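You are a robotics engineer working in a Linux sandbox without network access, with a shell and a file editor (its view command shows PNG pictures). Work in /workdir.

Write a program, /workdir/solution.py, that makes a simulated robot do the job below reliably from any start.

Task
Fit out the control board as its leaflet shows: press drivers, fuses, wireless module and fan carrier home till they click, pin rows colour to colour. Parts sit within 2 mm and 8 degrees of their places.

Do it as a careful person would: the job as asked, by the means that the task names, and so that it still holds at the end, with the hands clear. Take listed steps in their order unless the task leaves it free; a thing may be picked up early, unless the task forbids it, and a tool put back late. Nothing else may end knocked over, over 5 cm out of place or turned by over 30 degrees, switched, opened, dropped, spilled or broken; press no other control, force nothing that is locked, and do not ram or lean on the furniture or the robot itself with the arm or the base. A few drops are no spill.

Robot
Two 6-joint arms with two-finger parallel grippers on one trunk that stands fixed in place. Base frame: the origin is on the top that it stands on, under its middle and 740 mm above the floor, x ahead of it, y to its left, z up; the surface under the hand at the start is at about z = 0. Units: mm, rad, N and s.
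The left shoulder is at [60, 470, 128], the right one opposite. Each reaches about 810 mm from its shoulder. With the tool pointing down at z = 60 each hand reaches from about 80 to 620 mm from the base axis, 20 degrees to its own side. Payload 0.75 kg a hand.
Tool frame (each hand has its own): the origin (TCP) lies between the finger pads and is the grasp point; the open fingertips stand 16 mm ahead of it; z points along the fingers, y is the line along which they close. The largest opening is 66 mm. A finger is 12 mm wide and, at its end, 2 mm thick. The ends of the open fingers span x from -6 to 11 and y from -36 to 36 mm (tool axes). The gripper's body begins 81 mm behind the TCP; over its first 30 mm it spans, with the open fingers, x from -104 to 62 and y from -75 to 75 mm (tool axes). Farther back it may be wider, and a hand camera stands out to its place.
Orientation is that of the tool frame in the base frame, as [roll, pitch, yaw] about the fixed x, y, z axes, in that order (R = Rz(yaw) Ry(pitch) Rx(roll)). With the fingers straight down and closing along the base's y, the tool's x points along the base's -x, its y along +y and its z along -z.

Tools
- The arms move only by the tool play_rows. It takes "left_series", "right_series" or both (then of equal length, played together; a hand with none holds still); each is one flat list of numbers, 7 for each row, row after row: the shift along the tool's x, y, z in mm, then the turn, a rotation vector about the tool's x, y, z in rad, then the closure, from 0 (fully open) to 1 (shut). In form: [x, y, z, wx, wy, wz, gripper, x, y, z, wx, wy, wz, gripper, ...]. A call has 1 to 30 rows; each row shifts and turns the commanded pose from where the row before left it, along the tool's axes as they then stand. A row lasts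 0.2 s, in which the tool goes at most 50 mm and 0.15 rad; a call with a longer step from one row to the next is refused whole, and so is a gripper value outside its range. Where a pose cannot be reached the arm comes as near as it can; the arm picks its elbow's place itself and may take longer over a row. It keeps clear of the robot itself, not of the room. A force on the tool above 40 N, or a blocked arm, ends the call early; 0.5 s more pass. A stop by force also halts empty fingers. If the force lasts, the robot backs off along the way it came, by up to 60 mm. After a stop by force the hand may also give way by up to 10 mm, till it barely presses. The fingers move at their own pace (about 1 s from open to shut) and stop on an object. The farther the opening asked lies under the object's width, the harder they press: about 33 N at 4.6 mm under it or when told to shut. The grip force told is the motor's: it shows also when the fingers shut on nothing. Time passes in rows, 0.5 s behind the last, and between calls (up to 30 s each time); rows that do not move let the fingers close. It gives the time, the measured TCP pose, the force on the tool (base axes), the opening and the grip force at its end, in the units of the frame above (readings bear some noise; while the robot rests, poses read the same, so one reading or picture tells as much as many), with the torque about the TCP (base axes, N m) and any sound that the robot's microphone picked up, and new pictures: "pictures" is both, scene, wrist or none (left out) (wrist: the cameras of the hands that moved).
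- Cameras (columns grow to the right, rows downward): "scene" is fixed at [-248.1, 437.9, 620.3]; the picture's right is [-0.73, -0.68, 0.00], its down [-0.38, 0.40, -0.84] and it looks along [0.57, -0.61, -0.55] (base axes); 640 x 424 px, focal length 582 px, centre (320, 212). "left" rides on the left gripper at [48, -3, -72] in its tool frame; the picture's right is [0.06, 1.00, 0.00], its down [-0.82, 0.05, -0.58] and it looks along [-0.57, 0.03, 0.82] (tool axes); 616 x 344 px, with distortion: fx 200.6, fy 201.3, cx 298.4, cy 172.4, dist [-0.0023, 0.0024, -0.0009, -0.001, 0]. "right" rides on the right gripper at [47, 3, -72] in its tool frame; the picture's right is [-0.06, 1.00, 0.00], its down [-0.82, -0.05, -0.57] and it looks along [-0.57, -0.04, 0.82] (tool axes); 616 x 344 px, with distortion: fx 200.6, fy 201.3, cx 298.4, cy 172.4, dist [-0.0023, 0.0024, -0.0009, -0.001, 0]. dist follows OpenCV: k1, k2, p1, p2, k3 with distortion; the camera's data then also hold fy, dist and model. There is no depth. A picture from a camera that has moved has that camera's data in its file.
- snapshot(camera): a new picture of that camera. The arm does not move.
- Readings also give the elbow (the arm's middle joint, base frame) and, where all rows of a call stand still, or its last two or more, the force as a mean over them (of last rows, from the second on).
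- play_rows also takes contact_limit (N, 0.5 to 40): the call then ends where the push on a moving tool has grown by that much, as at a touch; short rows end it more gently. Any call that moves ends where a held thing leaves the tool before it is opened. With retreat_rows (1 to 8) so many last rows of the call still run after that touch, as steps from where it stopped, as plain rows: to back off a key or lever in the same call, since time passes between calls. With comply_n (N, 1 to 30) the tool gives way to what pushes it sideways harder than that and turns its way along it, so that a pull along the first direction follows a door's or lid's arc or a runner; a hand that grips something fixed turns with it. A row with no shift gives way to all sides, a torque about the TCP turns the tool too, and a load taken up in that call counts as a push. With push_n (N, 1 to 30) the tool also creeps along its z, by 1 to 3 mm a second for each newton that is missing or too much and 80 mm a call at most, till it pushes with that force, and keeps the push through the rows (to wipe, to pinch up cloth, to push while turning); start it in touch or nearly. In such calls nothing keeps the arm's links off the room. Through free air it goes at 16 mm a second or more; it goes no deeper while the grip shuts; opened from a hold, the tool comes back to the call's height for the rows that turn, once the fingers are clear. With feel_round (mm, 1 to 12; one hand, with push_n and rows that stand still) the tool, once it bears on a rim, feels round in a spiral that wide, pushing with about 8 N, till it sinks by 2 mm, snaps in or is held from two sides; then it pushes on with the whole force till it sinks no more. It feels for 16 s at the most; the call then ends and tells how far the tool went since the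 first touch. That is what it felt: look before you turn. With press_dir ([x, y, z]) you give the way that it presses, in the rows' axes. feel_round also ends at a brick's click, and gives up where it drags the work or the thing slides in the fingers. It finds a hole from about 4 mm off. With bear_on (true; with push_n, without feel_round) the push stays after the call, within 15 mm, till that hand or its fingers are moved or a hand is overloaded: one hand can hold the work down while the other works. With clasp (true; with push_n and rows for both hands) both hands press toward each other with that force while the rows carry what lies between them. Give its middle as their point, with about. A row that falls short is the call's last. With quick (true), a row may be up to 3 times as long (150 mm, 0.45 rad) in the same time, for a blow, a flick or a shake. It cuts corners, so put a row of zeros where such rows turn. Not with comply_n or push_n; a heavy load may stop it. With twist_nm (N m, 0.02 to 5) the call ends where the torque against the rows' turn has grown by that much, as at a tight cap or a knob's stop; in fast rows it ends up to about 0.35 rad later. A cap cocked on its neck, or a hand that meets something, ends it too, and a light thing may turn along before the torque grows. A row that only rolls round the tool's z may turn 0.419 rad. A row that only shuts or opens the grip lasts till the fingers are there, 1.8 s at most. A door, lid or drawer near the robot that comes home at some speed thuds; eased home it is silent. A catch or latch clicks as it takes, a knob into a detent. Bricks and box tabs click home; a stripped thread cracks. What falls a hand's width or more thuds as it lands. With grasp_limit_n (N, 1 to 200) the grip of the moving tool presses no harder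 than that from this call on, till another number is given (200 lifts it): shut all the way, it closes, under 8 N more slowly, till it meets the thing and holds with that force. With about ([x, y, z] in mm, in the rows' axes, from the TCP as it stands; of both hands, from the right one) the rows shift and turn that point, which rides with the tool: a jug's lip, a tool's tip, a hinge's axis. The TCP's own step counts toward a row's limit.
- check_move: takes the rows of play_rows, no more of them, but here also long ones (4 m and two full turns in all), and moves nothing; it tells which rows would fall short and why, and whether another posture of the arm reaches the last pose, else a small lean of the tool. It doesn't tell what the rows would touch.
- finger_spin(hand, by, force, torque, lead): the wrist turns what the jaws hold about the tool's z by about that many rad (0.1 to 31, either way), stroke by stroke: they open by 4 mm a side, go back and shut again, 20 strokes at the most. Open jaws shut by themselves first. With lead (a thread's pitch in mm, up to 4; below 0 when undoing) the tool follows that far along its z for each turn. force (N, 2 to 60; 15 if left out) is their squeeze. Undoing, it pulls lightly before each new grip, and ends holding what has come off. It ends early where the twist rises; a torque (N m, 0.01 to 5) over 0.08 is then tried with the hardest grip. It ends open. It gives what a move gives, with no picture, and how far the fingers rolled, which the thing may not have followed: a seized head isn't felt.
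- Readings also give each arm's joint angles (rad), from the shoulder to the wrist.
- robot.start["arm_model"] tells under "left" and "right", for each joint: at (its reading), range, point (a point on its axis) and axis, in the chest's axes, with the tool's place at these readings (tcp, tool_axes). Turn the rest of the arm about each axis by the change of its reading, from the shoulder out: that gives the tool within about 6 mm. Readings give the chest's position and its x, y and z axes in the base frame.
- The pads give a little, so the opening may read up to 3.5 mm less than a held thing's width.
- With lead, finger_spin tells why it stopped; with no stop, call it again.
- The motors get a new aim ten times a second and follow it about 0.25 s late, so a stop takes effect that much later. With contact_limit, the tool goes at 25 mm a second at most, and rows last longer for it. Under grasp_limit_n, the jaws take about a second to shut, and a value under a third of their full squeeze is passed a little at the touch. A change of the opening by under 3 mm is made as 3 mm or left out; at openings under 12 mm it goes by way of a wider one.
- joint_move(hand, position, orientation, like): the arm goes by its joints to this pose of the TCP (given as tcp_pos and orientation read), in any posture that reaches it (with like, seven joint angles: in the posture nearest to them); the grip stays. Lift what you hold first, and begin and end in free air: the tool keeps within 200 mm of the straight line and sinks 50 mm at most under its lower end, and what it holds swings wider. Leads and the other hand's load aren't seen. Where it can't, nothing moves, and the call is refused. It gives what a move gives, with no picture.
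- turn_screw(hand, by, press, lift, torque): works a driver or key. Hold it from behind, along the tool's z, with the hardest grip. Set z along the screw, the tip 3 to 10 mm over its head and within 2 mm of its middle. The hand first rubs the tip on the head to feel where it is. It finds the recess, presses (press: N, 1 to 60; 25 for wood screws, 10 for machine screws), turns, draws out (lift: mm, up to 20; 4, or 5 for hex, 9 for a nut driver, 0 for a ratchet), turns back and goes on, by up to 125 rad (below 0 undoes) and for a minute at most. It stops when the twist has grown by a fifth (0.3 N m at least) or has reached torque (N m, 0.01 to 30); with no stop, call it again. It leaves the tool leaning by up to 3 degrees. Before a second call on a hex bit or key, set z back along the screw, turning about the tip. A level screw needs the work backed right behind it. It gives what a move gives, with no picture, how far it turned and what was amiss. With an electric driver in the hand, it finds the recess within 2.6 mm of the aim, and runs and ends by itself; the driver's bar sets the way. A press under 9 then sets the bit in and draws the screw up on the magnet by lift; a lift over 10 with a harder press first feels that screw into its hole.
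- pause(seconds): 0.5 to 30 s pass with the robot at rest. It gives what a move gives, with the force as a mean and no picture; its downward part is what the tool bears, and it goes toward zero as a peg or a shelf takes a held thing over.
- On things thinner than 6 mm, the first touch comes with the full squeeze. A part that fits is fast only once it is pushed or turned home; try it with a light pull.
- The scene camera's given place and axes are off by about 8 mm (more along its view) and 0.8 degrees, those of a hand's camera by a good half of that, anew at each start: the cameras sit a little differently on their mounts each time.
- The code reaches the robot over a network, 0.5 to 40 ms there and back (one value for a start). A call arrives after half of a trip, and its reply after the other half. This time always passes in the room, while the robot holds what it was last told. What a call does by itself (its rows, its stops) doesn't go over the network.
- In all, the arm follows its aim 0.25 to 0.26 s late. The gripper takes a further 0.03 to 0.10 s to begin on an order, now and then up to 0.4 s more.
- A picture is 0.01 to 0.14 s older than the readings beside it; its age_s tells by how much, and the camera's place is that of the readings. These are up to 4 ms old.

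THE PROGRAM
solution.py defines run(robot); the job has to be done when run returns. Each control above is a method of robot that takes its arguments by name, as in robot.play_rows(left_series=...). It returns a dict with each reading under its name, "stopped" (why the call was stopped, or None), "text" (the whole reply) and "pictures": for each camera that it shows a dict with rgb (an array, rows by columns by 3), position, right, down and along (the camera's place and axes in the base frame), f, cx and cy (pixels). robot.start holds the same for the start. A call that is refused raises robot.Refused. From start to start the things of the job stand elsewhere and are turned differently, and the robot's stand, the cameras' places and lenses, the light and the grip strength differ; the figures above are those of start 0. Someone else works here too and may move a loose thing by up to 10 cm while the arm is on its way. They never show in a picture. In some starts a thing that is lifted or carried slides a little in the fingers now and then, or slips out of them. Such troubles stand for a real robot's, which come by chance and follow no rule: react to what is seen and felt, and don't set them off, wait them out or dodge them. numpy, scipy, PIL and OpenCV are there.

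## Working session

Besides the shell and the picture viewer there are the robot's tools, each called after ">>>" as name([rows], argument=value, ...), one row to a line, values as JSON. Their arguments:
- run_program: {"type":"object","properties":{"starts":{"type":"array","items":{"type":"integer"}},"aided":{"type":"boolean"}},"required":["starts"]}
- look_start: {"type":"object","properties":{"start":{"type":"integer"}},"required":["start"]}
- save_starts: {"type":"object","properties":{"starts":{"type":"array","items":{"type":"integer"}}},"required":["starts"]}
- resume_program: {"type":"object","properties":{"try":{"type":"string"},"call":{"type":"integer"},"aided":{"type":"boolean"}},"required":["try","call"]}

Start 0 reads:
time: 0.0
left_tcp_pos: [325.6, 139.7, 259.1]
left_orientation: [3.133, -0.009, -3.141]
left_force: [0.0, 0.5, 0.3]
left_moment: [-0.03, -0.01, -0.01]
left_finger_gap: 66.0
left_gripper_force: 0.0
left_joint angles: [0.894, 0.25, 0.0, 1.138, 0.002, 1.768, 0.892]
left_elbow: [142.1, 367.0, 404.0]
right_tcp_pos: [336.4, -111.0, 214.0]
right_orientation: [-3.133, -0.009, -3.138]
right_force: [0.1, 0.4, -0.2]
right_moment: [0.05, -0.02, -0.03]
right_finger_gap: 66.0
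right_gripper_force: 0.1
right_joint angles: [0.915, 0.342, 0.0, 1.152, 0.002, 1.662, 0.909]
right_elbow: [156.1, -346.0, 391.0]
chest position: [0.1, 0.0, 128.0]
chest axes: [[1.0, 0.0004, 0.0], [-0.0004, 1.0, 0.0], [0.0, 0.0, 1.0]]
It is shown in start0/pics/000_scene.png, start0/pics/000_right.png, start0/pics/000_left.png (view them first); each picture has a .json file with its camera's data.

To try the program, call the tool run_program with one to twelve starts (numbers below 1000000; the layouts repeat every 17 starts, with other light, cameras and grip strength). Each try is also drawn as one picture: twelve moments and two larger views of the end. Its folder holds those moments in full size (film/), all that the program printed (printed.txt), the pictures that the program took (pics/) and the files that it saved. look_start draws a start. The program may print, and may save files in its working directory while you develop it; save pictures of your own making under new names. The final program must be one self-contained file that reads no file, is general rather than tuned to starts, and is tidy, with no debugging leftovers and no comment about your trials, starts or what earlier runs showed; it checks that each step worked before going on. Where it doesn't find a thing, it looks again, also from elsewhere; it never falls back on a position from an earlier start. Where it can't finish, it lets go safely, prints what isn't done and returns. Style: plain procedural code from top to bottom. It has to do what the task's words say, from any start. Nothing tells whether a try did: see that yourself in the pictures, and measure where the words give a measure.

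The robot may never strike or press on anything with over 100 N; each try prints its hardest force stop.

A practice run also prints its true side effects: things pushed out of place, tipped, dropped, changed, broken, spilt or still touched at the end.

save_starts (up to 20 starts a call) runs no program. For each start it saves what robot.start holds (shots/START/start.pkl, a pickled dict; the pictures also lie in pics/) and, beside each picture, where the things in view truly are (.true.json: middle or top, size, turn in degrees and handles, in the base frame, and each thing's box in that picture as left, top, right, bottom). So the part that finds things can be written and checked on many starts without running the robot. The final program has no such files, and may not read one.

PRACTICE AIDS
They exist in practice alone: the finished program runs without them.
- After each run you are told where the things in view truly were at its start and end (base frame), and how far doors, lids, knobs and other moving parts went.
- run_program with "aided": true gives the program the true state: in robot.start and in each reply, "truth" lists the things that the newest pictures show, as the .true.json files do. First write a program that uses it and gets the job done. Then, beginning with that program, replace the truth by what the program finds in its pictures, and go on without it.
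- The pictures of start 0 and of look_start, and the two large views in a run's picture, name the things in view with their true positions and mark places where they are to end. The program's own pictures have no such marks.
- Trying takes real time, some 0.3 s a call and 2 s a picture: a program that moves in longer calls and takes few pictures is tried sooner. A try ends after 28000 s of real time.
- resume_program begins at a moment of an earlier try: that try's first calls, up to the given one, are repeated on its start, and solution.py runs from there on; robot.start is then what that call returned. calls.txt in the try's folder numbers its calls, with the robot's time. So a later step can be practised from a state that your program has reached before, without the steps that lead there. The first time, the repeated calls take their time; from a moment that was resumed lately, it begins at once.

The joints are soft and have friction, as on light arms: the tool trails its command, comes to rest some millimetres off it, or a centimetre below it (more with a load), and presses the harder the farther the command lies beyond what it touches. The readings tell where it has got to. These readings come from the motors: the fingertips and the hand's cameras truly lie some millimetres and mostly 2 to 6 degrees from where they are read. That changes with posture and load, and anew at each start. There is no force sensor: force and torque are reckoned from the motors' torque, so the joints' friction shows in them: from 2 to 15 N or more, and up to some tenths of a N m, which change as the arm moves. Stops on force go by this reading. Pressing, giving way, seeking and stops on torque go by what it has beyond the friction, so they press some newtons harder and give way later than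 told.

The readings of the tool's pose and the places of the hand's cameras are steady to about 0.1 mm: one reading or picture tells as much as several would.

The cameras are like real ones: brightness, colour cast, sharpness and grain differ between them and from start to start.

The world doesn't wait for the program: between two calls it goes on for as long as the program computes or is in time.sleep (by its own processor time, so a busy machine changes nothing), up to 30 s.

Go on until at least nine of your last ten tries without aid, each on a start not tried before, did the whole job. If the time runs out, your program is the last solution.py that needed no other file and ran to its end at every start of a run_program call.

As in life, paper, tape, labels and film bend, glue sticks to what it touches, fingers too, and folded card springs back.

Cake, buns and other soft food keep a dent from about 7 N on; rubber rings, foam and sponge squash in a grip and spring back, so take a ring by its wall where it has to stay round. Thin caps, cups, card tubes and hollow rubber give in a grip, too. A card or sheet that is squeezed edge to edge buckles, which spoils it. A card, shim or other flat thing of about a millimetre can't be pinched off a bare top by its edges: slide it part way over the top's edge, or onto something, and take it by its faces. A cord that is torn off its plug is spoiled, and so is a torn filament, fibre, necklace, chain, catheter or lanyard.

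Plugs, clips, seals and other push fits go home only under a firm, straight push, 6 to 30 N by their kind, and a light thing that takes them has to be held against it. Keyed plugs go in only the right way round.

```bash
cd /workdir; ls -laR . | head -50; cat start0/pics/*.json; nproc; free -g; python3 -c "import cv2, scipy, numpy; print(cv2.__version__, scipy.__version__, numpy.__version__)"; pip list 2>/dev/null
```

```text
.:
total 16
drwxr-xr-x  4 agent agent 4096 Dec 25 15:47 .
drwxr-xr-x 22 root  root  4096 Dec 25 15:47 ..
drwxr-xr-x  2 agent agent 4096 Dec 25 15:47 pics
drwxr-xr-x  3 agent agent 4096 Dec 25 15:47 start0

./pics:
total 8
drwxr-xr-x 2 agent agent 4096 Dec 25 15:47 .
drwxr-xr-x 4 agent agent 4096 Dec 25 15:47 ..

./start0:
total 12
drwxr-xr-x 3 agent agent 4096 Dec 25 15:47 .
drwxr-xr-x 4 agent agent 4096 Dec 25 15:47 ..
drwxr-xr-x 2 agent agent 4096 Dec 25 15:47 pics

./start0/pics:
total 956
drwxr-xr-x 2 agent agent   4096 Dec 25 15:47 .
drwxr-xr-x 3 agent agent   4096 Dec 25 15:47 ..
-rw-r--r-- 1 agent agent    271 Jan  1  1970 000_left.json
-rw-r--r-- 1 agent agent 287114 Jan  1  1970 000_left.png
-rw-r--r-- 1 agent agent    277 Jan  1  1970 000_right.json
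-rw-r--r-- 1 agent agent 284823 Jan  1  1970 000_right.png
-rw-r--r-- 1 agent agent    196 Jan  1  1970 000_scene.json
-rw-r--r-- 1 agent agent 377233 Jan  1  1970 000_scene.png
{"position": [279.0, 136.6, 331.1], "right": [-0.0576, 0.9983, 0.0099], "down": [0.822, 0.0419, 0.568], "along": [0.5666, 0.0408, -0.823], "f": 200.6, "cx": 298.4, "cy": 172.4, "fy": 201.3, "dist": [-0.0023, 0.0024, -0.0009, -0.001, 0], "model": "radial", "age_s": 0.033}{"position": [289.6, -107.7, 285.9], "right": [0.0575, 0.9983, -0.0103], "down": [0.8222, -0.0416, 0.5676], "along": [0.5663, -0.0411, -0.8232], "f": 200.6, "cx": 298.4, "cy": 172.4, "fy": 201.3, "dist": [-0.0023, 0.0024, -0.0009, -0.001, 0], "model": "radial", "age_s": 0.038}{"position": [-248.1, 437.9, 620.3], "right": [-0.7305, -0.6829, 0.0], "down": [-0.375, 0.4012, -0.8357], "along": [0.5707, -0.6105, -0.5492], "f": 582.5, "cx": 320.0, "cy": 212.0, "age_s": 0.029}2
               total        used        free      shared  buff/cache   available
Mem:               3           0           3           0           0           3
Swap:              0           0           0
4.12.0 1.16.1 2.3.5
```

View /workdir/start0/pics/000_scene.png

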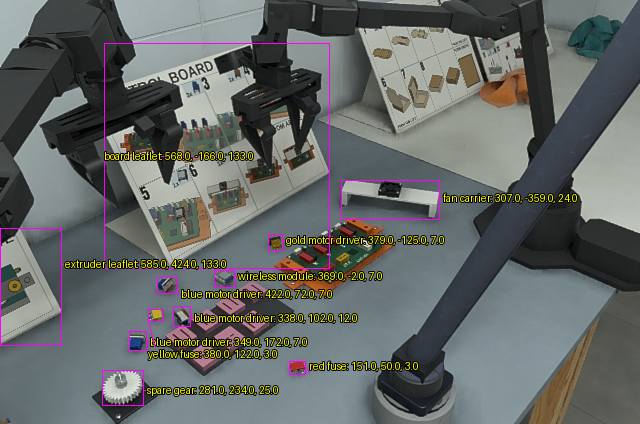

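View /workdir/start0/pics/000_right.png

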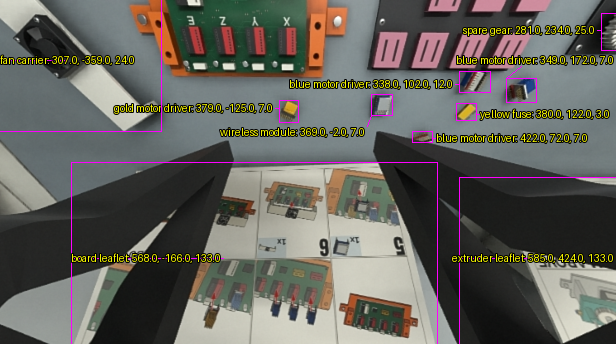

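View /workdir/start0/pics/000_left.png

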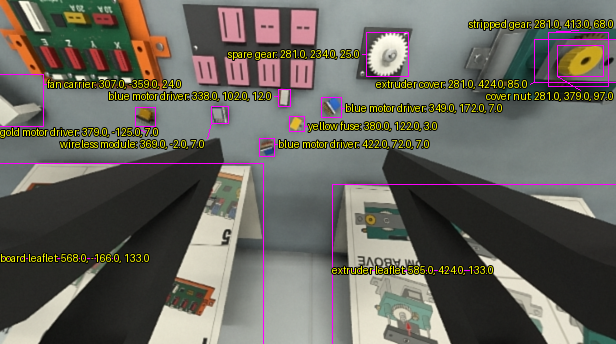

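>>> save_starts(starts=[0,1,2,3,4,5,6,7,8,9,10,11,12,13,14,15,16])

```text
shots/0: start.pkl, pics/000_scene.true.json, pics/000_right.true.json, pics/000_left.true.json
shots/1: start.pkl, pics/000_scene.true.json, pics/000_right.true.json, pics/000_left.true.json
shots/2: start.pkl, pics/000_scene.true.json, pics/000_right.true.json, pics/000_left.true.json
shots/3: start.pkl, pics/000_scene.true.json, pics/000_right.true.json, pics/000_left.true.json
shots/4: start.pkl, pics/000_scene.true.json, pics/000_right.true.json, pics/000_left.true.json
shots/5: start.pkl, pics/000_scene.true.json, pics/000_right.true.json, pics/000_left.true.json
shots/6: start.pkl, pics/000_scene.true.json, pics/000_right.true.json, pics/000_left.true.json
shots/7: start.pkl, pics/000_scene.true.json, pics/000_right.true.json, pics/000_left.true.json
shots/8: start.pkl, pics/000_scene.true.json, pics/000_right.true.json, pics/000_left.true.json
shots/9: start.pkl, pics/000_scene.true.json, pics/000_right.true.json, pics/000_left.true.json
shots/10: start.pkl, pics/000_scene.true.json, pics/000_right.true.json, pics/000_left.true.json
shots/11: start.pkl, pics/000_scene.true.json, pics/000_right.true.json, pics/000_left.true.json
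shots/12: start.pkl, pics/000_scene.true.json, pics/000_right.true.json, pics/000_left.true.json
shots/13: start.pkl, pics/000_scene.true.json, pics/000_right.true.json, pics/000_left.true.json
shots/14: start.pkl, pics/000_scene.true.json, pics/000_right.true.json, pics/000_left.true.json
shots/15: start.pkl, pics/000_scene.true.json, pics/000_right.true.json, pics/000_left.true.json
shots/16: start.pkl, pics/000_scene.true.json, pics/000_right.true.json, pics/000_left.true.json
```

>>> look_start(start=1)

```text
time: 0.0
left_tcp_pos: [334.2, 116.8, 214.6]
left_orientation: [3.131, -0.007, 3.14]
left_force: [-0.2, -0.4, -0.2]
left_moment: [-0.06, -0.02, 0.03]
left_finger_gap: 66.1
left_gripper_force: 0.1
left_joint angles: [0.911, 0.319, 0.0, 1.185, 0.0, 1.651, 0.908]
left_elbow: [151.9, 351.2, 393.9]
right_tcp_pos: [320.5, -151.8, 245.4]
right_orientation: [-3.133, -0.007, -3.138]
right_force: [1.3, 0.2, 0.4]
right_moment: [0.02, -0.02, -0.01]
right_finger_gap: 66.1
right_gripper_force: 0.1
right_joint angles: [0.885, 0.19, 0.0, 1.267, 0.002, 1.696, 0.881]
right_elbow: [133.0, -380.9, 411.0]
chest position: [-0.1, -0.1, 128.0]
chest axes: [[1.0, 0.0004, 0.0], [-0.0004, 1.0, 0.0], [0.0, 0.0, 1.0]]
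pictures: runs/002_start1/pics/000_scene.png, runs/002_start1/pics/000_right.png, runs/002_start1/pics/000_left.png
```

```bash
cd /workdir; ls -R shots/0; cat shots/0/pics/000_scene.true.json; python3 -c "
import pickle
d=pickle.load(open('shots/0/start.pkl','rb'))
for k,v in d.items():
    if k=='pictures':
        for c,p in v.items():
            print(c,{a:(b if a!='rgb' else b.shape) for a,b in p.items()})
    else: print(k,':',v)
"
```

```text
shots/0:
pics
start.pkl

shots/0/pics:
000_left.json
000_left.png
000_left.true.json
000_right.json
000_right.png
000_right.true.json
000_scene.json
000_scene.png
000_scene.true.json
{"time_s": 0.0, "things": [{"name": "blue motor driver", "centre": [349.0, 172.0, 7.0], "size": [15.0, 20.0, 23.0], "yaw": 131.0, "tilt": 101, "foot_top_z": [-2.0, 17.0], "box": [129, 331, 146, 350]}, {"name": "blue motor driver", "centre": [338.0, 102.0, 12.0], "size": [15.0, 20.0, 23.0], "yaw": 83.0, "tilt": 180, "foot_top_z": [0.0, 23.0], "box": [173, 306, 190, 326]}, {"name": "blue motor driver", "centre": [422.0, 72.0, 7.0], "size": [15.0, 20.0, 23.0], "yaw": 20.0, "tilt": 101, "foot_top_z": [-2.0, 17.0], "box": [157, 277, 177, 293]}, {"name": "gold motor driver", "centre": [379.0, -125.0, 7.0], "size": [15.0, 20.0, 23.0], "yaw": 155.0, "tilt": 101, "foot_top_z": [-2.0, 17.0], "box": [268, 234, 282, 250]}, {"name": "red fuse", "centre": [151.0, 50.0, 3.0], "size": [19.0, 5.0, 19.0], "yaw": 58.0, "tilt": 90, "foot_top_z": [0.0, 5.0], "box": [289, 361, 305, 374]}, {"name": "yellow fuse", "centre": [380.0, 122.0, 3.0], "size": [19.0, 5.0, 19.0], "yaw": -27.0, "tilt": 90, "foot_top_z": [0.0, 5.0], "box": [148, 309, 162, 321]}, {"name": "wireless module", "centre": [369.0, -2.0, 7.0], "size": [20.0, 25.0, 14.0], "yaw": -88.0, "tilt": 0, "foot_top_z":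 [0.0, 15.0], "box": [214, 270, 234, 287]}, {"name": "fan carrier", "centre": [307.0, -359.0, 24.0], "size": [180.0, 44.0, 48.0], "yaw": 28.0, "tilt": 0, "foot_top_z": [0.0, 48.0], "box": [341, 180, 439, 219]}, {"name": "spare gear", "centre": [281.0, 234.0, 25.0], "size": [48.0, 47.0, 38.0], "yaw": -90.0, "tilt": 0, "foot_top_z": [6.0, 44.0], "box": [102, 370, 143, 405]}, {"name": "board leaflet", "centre": [568.0, -166.0, 133.0], "size": [420.0, 193.0, 265.0], "yaw": -87.0, "tilt": 0, "foot_top_z": [0.0, 265.0], "box": [104, 43, 329, 268]}, {"name": "cover nut", "centre": [281.0, 379.0, 97.0], "size": [22.0, 22.0, 14.0], "yaw": -90.0, "tilt": 0, "foot_top_z": [90.0, 104.0]}, {"name": "extruder cover", "centre": [281.0, 424.0, 85.0], "size": [112.0, 32.0, 10.0], "yaw": -90.0, "tilt": 0, "foot_top_z": [80.0, 90.0]}, {"name": "stripped gear", "centre": [281.0, 413.0, 68.0], "size": [48.0, 47.0, 38.0], "yaw": -84.0, "tilt": 0, "foot_top_z": [49.0, 87.0]}, {"name": "extruder leaflet", "centre": [585.0, 424.0, 133.0], "size": [420.0, 193.0, 265.0], "yaw": -90.0, "tilt": 0, "foot_top_z": [0.0, 265.0], "box": [0, 228, 61, 345]}]}stopped : None
text : time: 0.0
left_tcp_pos: [325.6, 139.7, 259.1]
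left_orientation: [3.133, -0.009, -3.141]
left_force: [0.0, 0.5, 0.3]
left_moment: [-0.03, -0.01, -0.01]
left_finger_gap: 66.0
left_gripper_force: 0.0
left_joint angles: [0.894, 0.25, 0.0, 1.138, 0.002, 1.768, 0.892]
left_elbow: [142.1, 367.0, 404.0]
right_tcp_pos: [336.4, -111.0, 214.0]
right_orientation: [-3.133, -0.009, -3.138]
right_force: [0.1, 0.4, -0.2]
right_moment: [0.05, -0.02, -0.03]
right_finger_gap: 66.0
right_gripper_force: 0.1
right_joint angles: [0.915, 0.342, 0.0, 1.152, 0.002, 1.662, 0.909]
right_elbow: [156.1, -346.0, 391.0]
chest position: [0.1, 0.0, 128.0]
chest axes: [[1.0, 0.0004, 0.0], [-0.0004, 1.0, 0.0], [0.0, 0.0, 1.0]]
time : 0.0
left_tcp_pos : [325.6, 139.7, 259.1]
left_orientation : [3.133, -0.009, -3.141]
left_force : [0.0, 0.5, 0.3]
left_moment : [-0.03, -0.01, -0.01]
left_finger_gap : 66.0
left_gripper_force : 0.0
left_joint angles : [0.894, 0.25, 0.0, 1.138, 0.002, 1.768, 0.892]
left_elbow : [142.1, 367.0, 404.0]
right_tcp_pos : [336.4, -111.0, 214.0]
right_orientation : [-3.133, -0.009, -3.138]
right_force : [0.1, 0.4, -0.2]
right_moment : [0.05, -0.02, -0.03]
right_finger_gap : 66.0
right_gripper_force : 0.1
right_joint angles : [0.915, 0.342, 0.0, 1.152, 0.002, 1.662, 0.909]
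right_elbow : [156.1, -346.0, 391.0]
chest position : [0.1, 0.0, 128.0]
chest axes : [[1.0, 0.0004, 0.0], [-0.0004, 1.0, 0.0], [0.0, 0.0, 1.0]]
scene {'position': array([-248.1,  437.9,  620.3]), 'right': array([-0.7305, -0.6829,  0.    ]), 'down': array([-0.375 ,  0.4012, -0.8357]), 'along': array([ 0.5707, -0.6105, -0.5492]), 'f': 582.5, 'cx': 320.0, 'cy': 212.0, 'age_s': 0.029, 'rgb': (424, 640, 3)}
right {'position': array([ 289.6, -107.7,  285.9]), 'right': array([ 0.0575,  0.9983, -0.0103]), 'down': array([ 0.8222, -0.0416,  0.5676]), 'along': array([ 0.5663, -0.0411, -0.8232]), 'f': 200.6, 'cx': 298.4, 'cy': 172.4, 'fy': 201.3, 'dist': array([-0.0023,  0.0024, -0.0009, -0.001 ,  0.    ]), 'model': 'radial', 'age_s': 0.038, 'rgb': (344, 616, 3)}
left {'position': array([279. , 136.6, 331.1]), 'right': array([-0.0576,  0.9983,  0.0099]), 'down': array([0.822 , 0.0419, 0.568 ]), 'along': array([ 0.5666,  0.0408, -0.823 ]), 'f': 200.6, 'cx': 298.4, 'cy': 172.4, 'fy': 201.3, 'dist': array([-0.0023,  0.0024, -0.0009, -0.001 ,  0.    ]), 'model': 'radial', 'age_s': 0.033, 'rgb': (344, 616, 3)}
arm_model : {'left': {'at': [0.89308, 0.24941, 0.0, 1.13726, 0.00122, 1.76819, 0.89151], 'range': [[-3.05433, 3.05433], [-1.81514, 1.22173], [0.0, 0.0], [0.03491, 3.10669], [-3.05433, 3.05433], [-1.8326, 2.19911], [-3.05433, 3.05433]], 'point': [[60.0, 470.0, -48.0], [60.0, 470.0, 0.0], [60.0, 470.0, 0.0], [142.6, 367.3, 276.0], [265.9, 214.2, 312.7], [327.5, 137.6, 331.0], [326.6, 138.6, 226.2]], 'axis': [[0.0, 0.0, -1.0], [0.779, 0.627, 0.0], [0.0, 0.0, 0.0], [0.779, 0.627, 0.0], [-0.6164, 0.7659, -0.183], [0.7792, 0.6268, -0.0013], [0.0093, -0.0096, 0.9999]], 'slides': [False, False, False, False, False, False, False], 'tcp': [325.8, 139.5, 131.2], 'tool_axes': [[-1.0, 0.001, 0.0085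], [0.001, 1.0, 0.0096], [-0.0085, 0.0096, -0.9999]]}, 'right': {'at': [0.91385, 0.34174, 0.0, 1.15209, 0.00209, 1.66138, 0.91019], 'range': [[-3.05433, 3.05433], [-1.81514, 1.22173], [0.0, 0.0], [0.03491, 3.10669], [-3.05433, 3.05433], [-1.8326, 2.19911], [-3.05433, 3.05433]], 'point': [[60.0, -470.0, -48.0], [60.0, -470.0, 0.0], [60.0, -470.0, 0.0], [155.7, -346.0, 262.7], [277.4, -188.0, 278.1], [338.3, -109.1, 285.8], [337.3, -110.1, 181.0]], 'axis': [[0.0, 0.0, 1.0], [-0.7919, 0.6106, 0.0], [0.0, 0.0, 0.0], [-0.7919, 0.6106, 0.0], [0.6088, 0.7896, 0.0768], [-0.792, 0.6105, 0.002], [-0.0099, -0.0096, -0.9999]], 'slides': [False, False, False, False, False, False, False], 'tcp': [336.4, -111.0, 86.1], 'tool_axes': [[-1.0, -0.0031, 0.0092], [-0.0032, 1.0, -0.0095], [-0.0091, -0.0096, -0.9999]]}}
```

View /workdir/runs/002_start1/pics/000_scene.png

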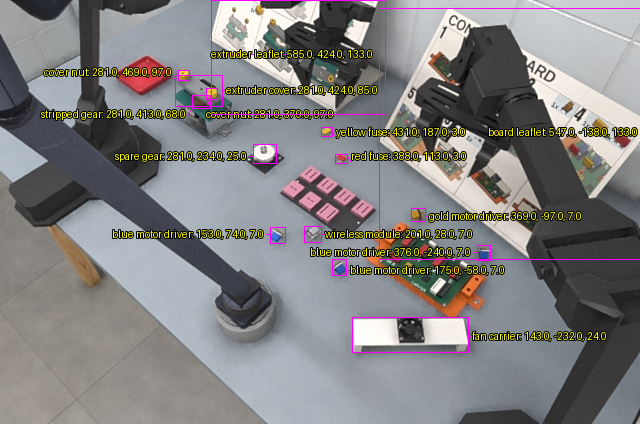

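```bash
cd /workdir; python3 -c "
import json
for s in range(17):
    print('--- start',s, json.load(open(f'shots/{s}/pics/000_scene.json'))['position'])
    d=json.load(open(f'shots/{s}/pics/000_scene.true.json'))
    for t in d['things']:
        if t['name'] in('cover nut','extruder cover','stripped gear'): continue
        print('  %-20s'%t['name'],t['centre'],'yaw',t['yaw'],'tilt',t['tilt'],t['foot_top_z'], {k:v for k,v in t.items() if k not in('name','centre','yaw','tilt','foot_top_z','size','box')} or '')
"
mkdir -p v; python3 -c "
import cv2,numpy as np
for g in range(3):
    ims=[cv2.imread(f'shots/{s}/pics/000_scene.png') if s<17 else np.zeros((424,640,3),np.uint8) for s in range(g*6,g*6+6)]
    cv2.imwrite(f'v/sheet{g}.png',np.vstack([np.hstack(ims[0:2]),np.hstack(ims[2:4]),np.hstack(ims[4:6])]))
"
```

```text
--- start 0 [-248.1, 437.9, 620.3]
  blue motor driver    [349.0, 172.0, 7.0] yaw 131.0 tilt 101 [-2.0, 17.0] 
  blue motor driver    [338.0, 102.0, 12.0] yaw 83.0 tilt 180 [0.0, 23.0] 
  blue motor driver    [422.0, 72.0, 7.0] yaw 20.0 tilt 101 [-2.0, 17.0] 
  gold motor driver    [379.0, -125.0, 7.0] yaw 155.0 tilt 101 [-2.0, 17.0] 
  red fuse             [151.0, 50.0, 3.0] yaw 58.0 tilt 90 [0.0, 5.0] 
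  yellow fuse          [380.0, 122.0, 3.0] yaw -27.0 tilt 90 [0.0, 5.0] 
  wireless module      [369.0, -2.0, 7.0] yaw -88.0 tilt 0 [0.0, 15.0] 
  fan carrier          [307.0, -359.0, 24.0] yaw 28.0 tilt 0 [0.0, 48.0] 
  spare gear           [281.0, 234.0, 25.0] yaw -90.0 tilt 0 [6.0, 44.0] 
  board leaflet        [568.0, -166.0, 133.0] yaw -87.0 tilt 0 [0.0, 265.0] 
  extruder leaflet     [585.0, 424.0, 133.0] yaw -90.0 tilt 0 [0.0, 265.0] 
--- start 1 [-228.2, -356.9, 830.9]
  blue motor driver    [153.0, 74.0, 7.0] yaw -175.0 tilt 101 [-2.0, 17.0] 
  blue motor driver    [376.0, -240.0, 7.0] yaw -145.0 tilt 101 [-2.0, 17.0] 
  blue motor driver    [175.0, -58.0, 7.0] yaw -100.0 tilt 101 [-2.0, 17.0] 
  gold motor driver    [369.0, -97.0, 7.0] yaw 141.0 tilt 101 [-2.0, 17.0] 
  red fuse             [388.0, 113.0, 3.0] yaw 90.0 tilt 90 [0.0, 5.0] 
  yellow fuse          [431.0, 187.0, 3.0] yaw 172.0 tilt 90 [0.0, 5.0] 
  wireless module      [201.0, 28.0, 7.0] yaw 84.0 tilt 0 [0.0, 15.0] 
  fan carrier          [143.0, -232.0, 24.0] yaw -48.0 tilt 0 [0.0, 48.0] 
  spare gear           [281.0, 234.0, 25.0] yaw -90.0 tilt 0 [6.0, 44.0] 
  board leaflet        [547.0, -138.0, 133.0] yaw -99.0 tilt 0 [0.0, 265.0] 
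  extruder leaflet     [585.0, 424.0, 133.0] yaw -90.0 tilt 0 [0.0, 265.0] 
--- start 2 [22.8, 6.2, 993.9]
  blue motor driver    [190.0, 152.0, 7.0] yaw 27.0 tilt 101 [-2.0, 17.0] 
  blue motor driver    [252.0, -21.0, 7.0] yaw 129.0 tilt 101 [-2.0, 17.0] 
  blue motor driver    [438.0, 159.0, 7.0] yaw -90.0 tilt 101 [-2.0, 17.0] 
  gold motor driver    [438.0, -160.0, 7.0] yaw 92.0 tilt 101 [-2.0, 17.0] 
  red fuse             [465.0, -89.0, 3.0] yaw -102.0 tilt 90 [0.0, 5.0] 
  yellow fuse          [200.0, -75.0, 3.0] yaw -41.0 tilt 90 [0.0, 5.0] 
  wireless module      [430.0, 102.0, 7.0] yaw 124.0 tilt 0 [0.0, 15.0] 
  fan carrier          [386.0, -299.0, 24.0] yaw -124.0 tilt 0 [0.0, 48.0] 
  spare gear           [331.0, 284.0, 25.0] yaw -90.0 tilt 0 [6.0, 44.0] 
  board leaflet        [615.0, -104.0, 133.0] yaw -94.0 tilt 0 [0.0, 265.0] 
--- start 3 [33.3, 398.8, 847.8]
  blue motor driver    [413.0, 16.0, 7.0] yaw 66.0 tilt 101 [-2.0, 17.0] 
  blue motor driver    [152.0, 54.0, 7.0] yaw -49.0 tilt 101 [-2.0, 17.0] 
  blue motor driver    [411.0, 101.0, 7.0] yaw 135.0 tilt 101 [-2.0, 17.0] 
  gold motor driver    [137.0, -88.0, 7.0] yaw 76.0 tilt 101 [-2.0, 17.0] 
  red fuse             [206.0, 170.0, 3.0] yaw 74.0 tilt 90 [0.0, 5.0] 
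  yellow fuse          [311.0, -69.0, 9.0] yaw 42.0 tilt 180 [0.0, 19.0] 
  wireless module      [336.0, 10.0, 11.0] yaw 126.0 tilt 18 [0.0, 21.0] 
  fan carrier          [387.0, -164.0, 24.0] yaw -73.0 tilt 0 [0.0, 48.0] 
  spare gear           [281.0, 234.0, 25.0] yaw -90.0 tilt 0 [6.0, 44.0] 
  board leaflet        [570.0, -143.0, 133.0] yaw -88.0 tilt 0 [0.0, 265.0] 
  extruder leaflet     [585.0, 424.0, 133.0] yaw -90.0 tilt 0 [0.0, 265.0] 
--- start 4 [-333.7, 717.4, 835.0]
  blue motor driver    [224.0, 124.0, 7.0] yaw -169.0 tilt 101 [-2.0, 17.0] 
  blue motor driver    [211.0, -82.0, 7.0] yaw -87.0 tilt 101 [-2.0, 17.0] 
  blue motor driver    [301.0, -241.0, 10.0] yaw -63.0 tilt 102 [-3.0, 22.0] 
  gold motor driver    [420.0, -204.0, 7.0] yaw 97.0 tilt 101 [-2.0, 17.0] 
  red fuse             [391.0, -65.0, 4.0] yaw 91.0 tilt 98 [0.0, 8.0] 
  yellow fuse          [383.0, -8.0, 3.0] yaw -173.0 tilt 90 [0.0, 5.0] 
  wireless module      [431.0, 216.0, 7.0] yaw -149.0 tilt 0 [0.0, 15.0] 
  fan carrier          [158.0, -245.0, 24.0] yaw 113.0 tilt 0 [0.0, 48.0] 
  spare gear           [331.0, 284.0, 25.0] yaw -90.0 tilt 0 [6.0, 44.0] 
  board leaflet        [601.0, -43.0, 133.0] yaw -93.0 tilt 0 [0.0, 265.0] 
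--- start 5 [-95.1, 477.5, 690.5]
  blue motor driver    [350.0, -179.0, 7.0] yaw -157.0 tilt 101 [-2.0, 17.0] 
  blue motor driver    [173.0, 37.0, 7.0] yaw -46.0 tilt 101 [-2.0, 17.0] 
  blue motor driver    [234.0, -213.0, 11.0] yaw 134.0 tilt 101 [2.0, 21.0] 
  gold motor driver    [350.0, -24.0, 7.0] yaw 121.0 tilt 101 [-2.0, 17.0] 
  red fuse             [397.0, -123.0, 3.0] yaw -89.0 tilt 90 [0.0, 5.0] 
  yellow fuse          [154.0, -166.0, 3.0] yaw 91.0 tilt 90 [0.0, 5.0] 
  wireless module      [392.0, 210.0, 7.0] yaw -77.0 tilt 0 [0.0, 15.0] 
  fan carrier          [290.0, -353.0, 24.0] yaw 30.0 tilt 0 [0.0, 48.0] 
  board leaflet        [546.0, -166.0, 133.0] yaw -84.0 tilt 0 [0.0, 265.0] 
  spare gear           [281.0, 284.0, 25.0] yaw -90.0 tilt 0 [6.0, 44.0] 
--- start 6 [6.5, -263.1, 1281.5]
  blue motor driver    [251.0, 3.0, 7.0] yaw -107.0 tilt 101 [-2.0, 17.0] 
  blue motor driver    [195.0, -98.0, 7.0] yaw 139.0 tilt 101 [-2.0, 17.0] 
  blue motor driver    [449.0, 103.0, 7.0] yaw -29.0 tilt 101 [-2.0, 17.0] 
  gold motor driver    [425.0, -14.0, 7.0] yaw -63.0 tilt 101 [-2.0, 17.0] 
  red fuse             [277.0, 92.0, 4.0] yaw -104.0 tilt 97 [0.0, 8.0] 
  yellow fuse          [471.0, 56.0, 3.0] yaw 70.0 tilt 90 [0.0, 5.0] 
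  wireless module      [432.0, -144.0, 7.0] yaw -171.0 tilt 0 [0.0, 15.0] 
  fan carrier          [270.0, -272.0, 24.0] yaw -27.0 tilt 0 [0.0, 48.0] 
  spare gear           [331.0, 284.0, 25.0] yaw -90.0 tilt 0 [6.0, 44.0] 
  board leaflet        [620.0, -166.0, 133.0] yaw -92.0 tilt 0 [0.0, 265.0] 
--- start 7 [-198.8, 678.3, 959.6]
  blue motor driver    [556.0, 102.0, 7.0] yaw -119.0 tilt 101 [-2.0, 17.0] 
  blue motor driver    [338.0, 7.0, 7.0] yaw 152.0 tilt 101 [-2.0, 17.0] 
  blue motor driver    [242.0, -64.0, 7.0] yaw 18.0 tilt 101 [-2.0, 17.0] 
  gold motor driver    [456.0, 108.0, 7.0] yaw -19.0 tilt 101 [-2.0, 17.0] 
  red fuse             [226.0, -15.0, 3.0] yaw 170.0 tilt 90 [0.0, 5.0] 
  yellow fuse          [209.0, 185.0, 3.0] yaw -82.0 tilt 90 [0.0, 5.0] 
  wireless module      [461.0, -135.0, 7.0] yaw -12.0 tilt 0 [0.0, 15.0] 
  fan carrier          [171.0, -46.0, 24.0] yaw 86.0 tilt 0 [0.0, 48.0] 
  spare gear           [331.0, 284.0, 25.0] yaw -90.0 tilt 0 [6.0, 44.0] 
  board leaflet        [614.0, -158.0, 133.0] yaw -87.0 tilt 0 [0.0, 265.0] 
--- start 8 [45.3, 88.2, 1015.8]
  blue motor driver    [312.0, 40.0, 11.0] yaw -56.0 tilt 101 [2.0, 21.0] 
  blue motor driver    [175.0, 244.0, 7.0] yaw 86.0 tilt 101 [-2.0, 17.0] 
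  blue motor driver    [310.0, -17.0, 8.0] yaw -179.0 tilt 107 [-2.0, 19.0] 
  gold motor driver    [425.0, 66.0, 7.0] yaw -135.0 tilt 101 [-2.0, 17.0] 
  red fuse             [164.0, -58.0, 3.0] yaw -139.0 tilt 90 [0.0, 5.0] 
  yellow fuse          [396.0, -92.0, 5.0] yaw 2.0 tilt 90 [0.0, 9.0] 
  wireless module      [202.0, -102.0, 7.0] yaw -11.0 tilt 0 [0.0, 15.0] 
  fan carrier          [388.0, -323.0, 24.0] yaw -167.0 tilt 0 [0.0, 48.0] 
  spare gear           [331.0, 284.0, 25.0] yaw -90.0 tilt 0 [6.0, 44.0] 
  board leaflet        [635.0, -106.0, 133.0] yaw -90.0 tilt 0 [0.0, 265.0] 
--- start 9 [-161.6, -938.6, 951.4]
  blue motor driver    [421.0, 214.0, 7.0] yaw 64.0 tilt 101 [-2.0, 17.0] 
  blue motor driver    [191.0, -95.0, 7.0] yaw 8.0 tilt 101 [-2.0, 17.0] 
  blue motor driver    [162.0, 20.0, 7.0] yaw 158.0 tilt 101 [-2.0, 17.0] 
  gold motor driver    [293.0, 17.0, 10.0] yaw -127.0 tilt 118 [-2.0, 22.0] 
  red fuse             [116.0, 74.0, 3.0] yaw 73.0 tilt 90 [0.0, 5.0] 
  yellow fuse          [217.0, 25.0, 3.0] yaw -131.0 tilt 90 [0.0, 5.0] 
  wireless module      [474.0, 88.0, 7.0] yaw 94.0 tilt 0 [0.0, 15.0] 
  fan carrier          [221.0, -325.0, 24.0] yaw -36.0 tilt 0 [0.0, 48.0] 
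  board leaflet        [544.0, -203.0, 133.0] yaw -97.0 tilt 0 [0.0, 265.0] 
  spare gear           [331.0, 284.0, 25.0] yaw -90.0 tilt 0 [6.0, 44.0] 
--- start 10 [-315.0, 344.0, 601.4]
  blue motor driver    [175.0, -140.0, 7.0] yaw -111.0 tilt 101 [-2.0, 17.0] 
  blue motor driver    [442.0, -158.0, 7.0] yaw 15.0 tilt 101 [-2.0, 17.0] 
  blue motor driver    [459.0, 51.0, 7.0] yaw 95.0 tilt 101 [-2.0, 17.0] 
  gold motor driver    [151.0, -20.0, 7.0] yaw -89.0 tilt 101 [-2.0, 17.0] 
  red fuse             [242.0, -54.0, 3.0] yaw -49.0 tilt 90 [0.0, 5.0] 
  yellow fuse          [236.0, 6.0, 3.0] yaw 95.0 tilt 90 [0.0, 5.0] 
  wireless module      [424.0, -41.0, 7.0] yaw 65.0 tilt 0 [0.0, 15.0] 
  fan carrier          [322.0, -360.0, 24.0] yaw -167.0 tilt 0 [0.0, 48.0] 
  board leaflet        [594.0, -47.0, 133.0] yaw -88.0 tilt 0 [0.0, 265.0] 
  spare gear           [331.0, 284.0, 25.0] yaw -90.0 tilt 0 [6.0, 44.0] 
--- start 11 [107.8, -820.2, 613.4]
  blue motor driver    [179.0, -75.0, 7.0] yaw -132.0 tilt 101 [-2.0, 17.0] 
  blue motor driver    [241.0, 4.0, 7.0] yaw 14.0 tilt 101 [-2.0, 17.0] 
  blue motor driver    [219.0, 91.0, 7.0] yaw 28.0 tilt 101 [-2.0, 17.0] 
  gold motor driver    [431.0, 132.0, 7.0] yaw -57.0 tilt 101 [-2.0, 17.0] 
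  red fuse             [399.0, 9.0, 3.0] yaw -154.0 tilt 90 [0.0, 5.0] 
  yellow fuse          [506.0, 82.0, 3.0] yaw 108.0 tilt 90 [0.0, 5.0] 
  wireless module      [238.0, -42.0, 7.0] yaw 130.0 tilt 0 [0.0, 15.0] 
  fan carrier          [431.0, -228.0, 24.0] yaw -113.0 tilt 0 [0.0, 48.0] 
  spare gear           [331.0, 284.0, 25.0] yaw -90.0 tilt 0 [6.0, 44.0] 
  board leaflet        [608.0, -204.0, 133.0] yaw -89.0 tilt 0 [0.0, 265.0] 
--- start 12 [111.7, -739.3, 751.9]
  blue motor driver    [471.0, -138.0, 7.0] yaw 65.0 tilt 101 [-2.0, 17.0] 
  blue motor driver    [451.0, 173.0, 7.0] yaw -91.0 tilt 101 [-2.0, 17.0] 
  blue motor driver    [378.0, -46.0, 7.0] yaw 168.0 tilt 101 [-2.0, 17.0] 
  gold motor driver    [264.0, 34.0, 7.0] yaw 134.0 tilt 101 [-2.0, 17.0] 
  red fuse             [224.0, 93.0, 3.0] yaw -46.0 tilt 90 [0.0, 5.0] 
  yellow fuse          [499.0, 107.0, 3.0] yaw -137.0 tilt 90 [0.0, 5.0] 
  wireless module      [435.0, -226.0, 7.0] yaw 77.0 tilt 0 [0.0, 15.0] 
  fan carrier          [202.0, -187.0, 24.0] yaw -60.0 tilt 0 [0.0, 48.0] 
  spare gear           [331.0, 234.0, 25.0] yaw -90.0 tilt 0 [6.0, 44.0] 
  board leaflet        [615.0, -245.0, 133.0] yaw -87.0 tilt 0 [0.0, 265.0] 
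--- start 13 [-29.8, -21.8, 1010.3]
  blue motor driver    [99.0, 72.0, 7.0] yaw 105.0 tilt 101 [-2.0, 17.0] 
  blue motor driver    [260.0, 31.0, 7.0] yaw 168.0 tilt 101 [-2.0, 17.0] 
  blue motor driver    [435.0, -229.0, 7.0] yaw -29.0 tilt 101 [-2.0, 17.0] 
  gold motor driver    [259.0, 251.0, 7.0] yaw -169.0 tilt 101 [-2.0, 17.0] 
  red fuse             [438.0, 8.0, 3.0] yaw -72.0 tilt 90 [0.0, 5.0] 
  yellow fuse          [219.0, -123.0, 3.0] yaw 118.0 tilt 90 [0.0, 5.0] 
  wireless module      [390.0, 186.0, 9.0] yaw -108.0 tilt 13 [0.0, 18.0] 
  fan carrier          [285.0, -318.0, 24.0] yaw 17.0 tilt 0 [0.0, 48.0] 
  spare gear           [331.0, 284.0, 25.0] yaw -90.0 tilt 0 [6.0, 44.0] 
  board leaflet        [593.0, -142.0, 133.0] yaw -92.0 tilt 0 [0.0, 265.0] 
--- start 14 [-223.5, 405.8, 1000.7]
  blue motor driver    [266.0, -71.0, 11.0] yaw 80.0 tilt 101 [2.0, 21.0] 
  blue motor driver    [404.0, -138.0, 7.0] yaw 44.0 tilt 101 [-2.0, 17.0] 
  blue motor driver    [372.0, -233.0, 7.0] yaw 102.0 tilt 101 [-2.0, 17.0] 
  gold motor driver    [286.0, -35.0, 17.0] yaw -39.0 tilt 13 [4.0, 31.0] 
  red fuse             [149.0, -277.0, 3.0] yaw -147.0 tilt 90 [0.0, 5.0] 
  yellow fuse          [379.0, 21.0, 3.0] yaw -108.0 tilt 90 [0.0, 5.0] 
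  wireless module      [117.0, -219.0, 7.0] yaw 51.0 tilt 0 [0.0, 15.0] 
  fan carrier          [333.0, -482.0, 24.0] yaw -91.0 tilt 0 [0.0, 48.0] 
  extruder leaflet     [585.0, 374.0, 133.0] yaw -90.0 tilt 0 [0.0, 265.0] 
  board leaflet        [557.0, -237.0, 133.0] yaw -84.0 tilt 0 [0.0, 265.0] 
  spare gear           [281.0, 184.0, 25.0] yaw -90.0 tilt 0 [6.0, 44.0] 
--- start 15 [-57.7, -1086.1, 782.8]
  blue motor driver    [325.0, 212.0, 7.0] yaw -155.0 tilt 101 [-2.0, 17.0] 
  blue motor driver    [155.0, 74.0, 7.0] yaw -69.0 tilt 101 [-2.0, 17.0] 
  blue motor driver    [241.0, -211.0, 7.0] yaw -163.0 tilt 101 [-2.0, 17.0] 
  gold motor driver    [425.0, 5.0, 7.0] yaw -113.0 tilt 101 [-2.0, 17.0] 
  red fuse             [426.0, 139.0, 3.0] yaw 119.0 tilt 90 [0.0, 5.0] 
  yellow fuse          [243.0, 151.0, 3.0] yaw -150.0 tilt 90 [0.0, 5.0] 
  wireless module      [418.0, -170.0, 7.0] yaw -43.0 tilt 0 [0.0, 15.0] 
  fan carrier          [296.0, -374.0, 24.0] yaw -99.0 tilt 0 [0.0, 48.0] 
  spare gear           [331.0, 284.0, 25.0] yaw -90.0 tilt 0 [6.0, 44.0] 
  board leaflet        [598.0, -66.0, 133.0] yaw -89.0 tilt 0 [0.0, 265.0] 
--- start 16 [-318.3, 395.1, 816.2]
  blue motor driver    [38.0, 129.0, 7.0] yaw 55.0 tilt 101 [-2.0, 17.0] 
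  blue motor driver    [395.0, 241.0, 7.0] yaw 172.0 tilt 101 [-2.0, 17.0] 
  blue motor driver    [197.0, 53.0, 7.0] yaw -159.0 tilt 101 [-2.0, 17.0] 
  gold motor driver    [449.0, 182.0, 7.0] yaw 177.0 tilt 101 [-2.0, 17.0] 
  red fuse             [359.0, -32.0, 3.0] yaw 31.0 tilt 90 [0.0, 5.0] 
  yellow fuse          [368.0, 74.0, 3.0] yaw -116.0 tilt 90 [0.0, 5.0] 
  wireless module      [379.0, -116.0, 7.0] yaw -30.0 tilt 0 [0.0, 15.0] 
  fan carrier          [292.0, -217.0, 24.0] yaw -19.0 tilt 0 [0.0, 48.0] 
  board leaflet        [534.0, -212.0, 133.0] yaw -90.0 tilt 0 [0.0, 265.0] 
  spare gear           [281.0, 234.0, 25.0] yaw -90.0 tilt 0 [6.0, 44.0] 
  extruder leaflet     [585.0, 424.0, 133.0] yaw -90.0 tilt 0 [0.0, 265.0] 
```

View /workdir/v/sheet0.png

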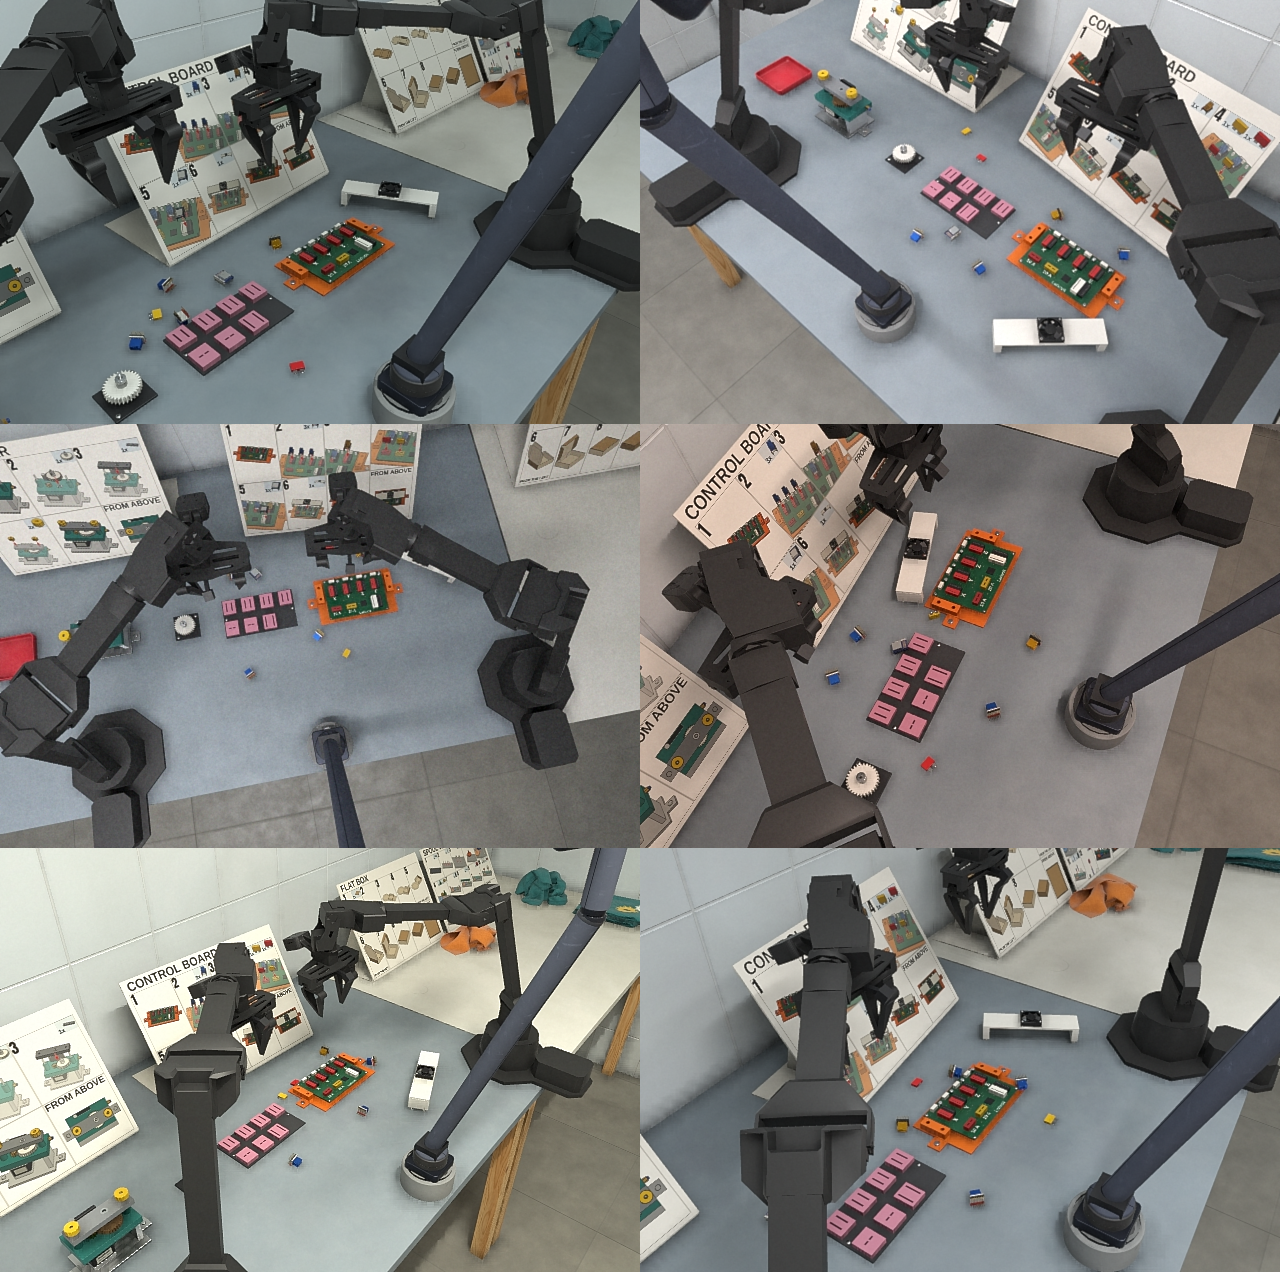

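```bash
cd /workdir; cat > solution.py <<'EOF'
import numpy as np, os, sys, time
from scipy.spatial.transform import Rotation as Rot

def pose(r, h):
    return np.array(r[h+'_tcp_pos'], float), Rot.from_euler('xyz', r[h+'_orientation']).as_matrix()

DOWN = np.diag([-1., 1., -1.])
def Rz(a): return Rot.from_euler('z', a, degrees=True).as_matrix()
def Ry(a): return Rot.from_euler('y', a, degrees=True).as_matrix()
def Rx(a): return Rot.from_euler('x', a, degrees=True).as_matrix()

def run(robot):
    print(os.getcwd(), sys.version, os.listdir('.'), os.path.exists('/workdir/shots'))
    print([a for a in dir(robot) if not a.startswith('_')])
    st = {'r': robot.start}
    cmd = {h: pose(robot.start, h) for h in ('left', 'right')}
    def go(h, p, R, g=0.0, pics='wrist'):
        p0, R0 = cmd[h]
        p = np.array(p, float)
        rv = Rot.from_matrix(R0.T @ R).as_rotvec()
        n = int(max(2, np.ceil(np.linalg.norm(p-p0)/30), np.ceil(np.linalg.norm(rv)/0.12)))
        rows = []
        for i in range(n):
            Ri = R0 @ Rot.from_rotvec(rv*i/n).as_matrix()
            rows += list(Ri.T @ (p-p0)/n) + list(rv/n) + [g]
        r = robot.play_rows(**{h+'_series': rows}, pictures=pics)
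        cmd[h] = (p, R)
        pm, Rm = pose(r, h)
        print(h, p, 'err', np.round(pm-p, 1), np.round(np.degrees(Rot.from_matrix(Rm @ R.T).as_rotvec()), 2), r['stopped'], r[h+'_force'], r[h+'_joint angles'])
        st['r'] = r
        return r
    go('left', [250, 300, 250], DOWN, pics='none')
    r = go('right', [380, -166, 200], Ry(-30) @ DOWN)
    print(r['text'])
    go('right', [450, -80, 230], Ry(-30) @ DOWN)
    go('right', [450, -166, 230], Ry(-30) @ DOWN)
    go('right', [450, -260, 230], Ry(-30) @ DOWN)
    go('right', [410, -260, 130], Ry(-30) @ DOWN)
    go('right', [410, -166, 130], Ry(-30) @ DOWN)
    go('right', [410, -80, 130], Ry(-30) @ DOWN)
    go('right', [260, -160, 150], Ry(25) @ DOWN)
    go('right', [240, -160, 80], Ry(25) @ DOWN)
    go('right', [240, -120, 60], Ry(25) @ DOWN)
    go('right', [240, -200, 60], Ry(25) @ DOWN)
    go('right', [240, 60, 80], Ry(25) @ DOWN)
    go('right', [320, 100, 60], Ry(25) @ DOWN)
    go('right', [350, -125, 60], Ry(25) @ DOWN)
    go('right', [290, -359, 120], Ry(25) @ DOWN)
EOF
```

```text
(no output)
```

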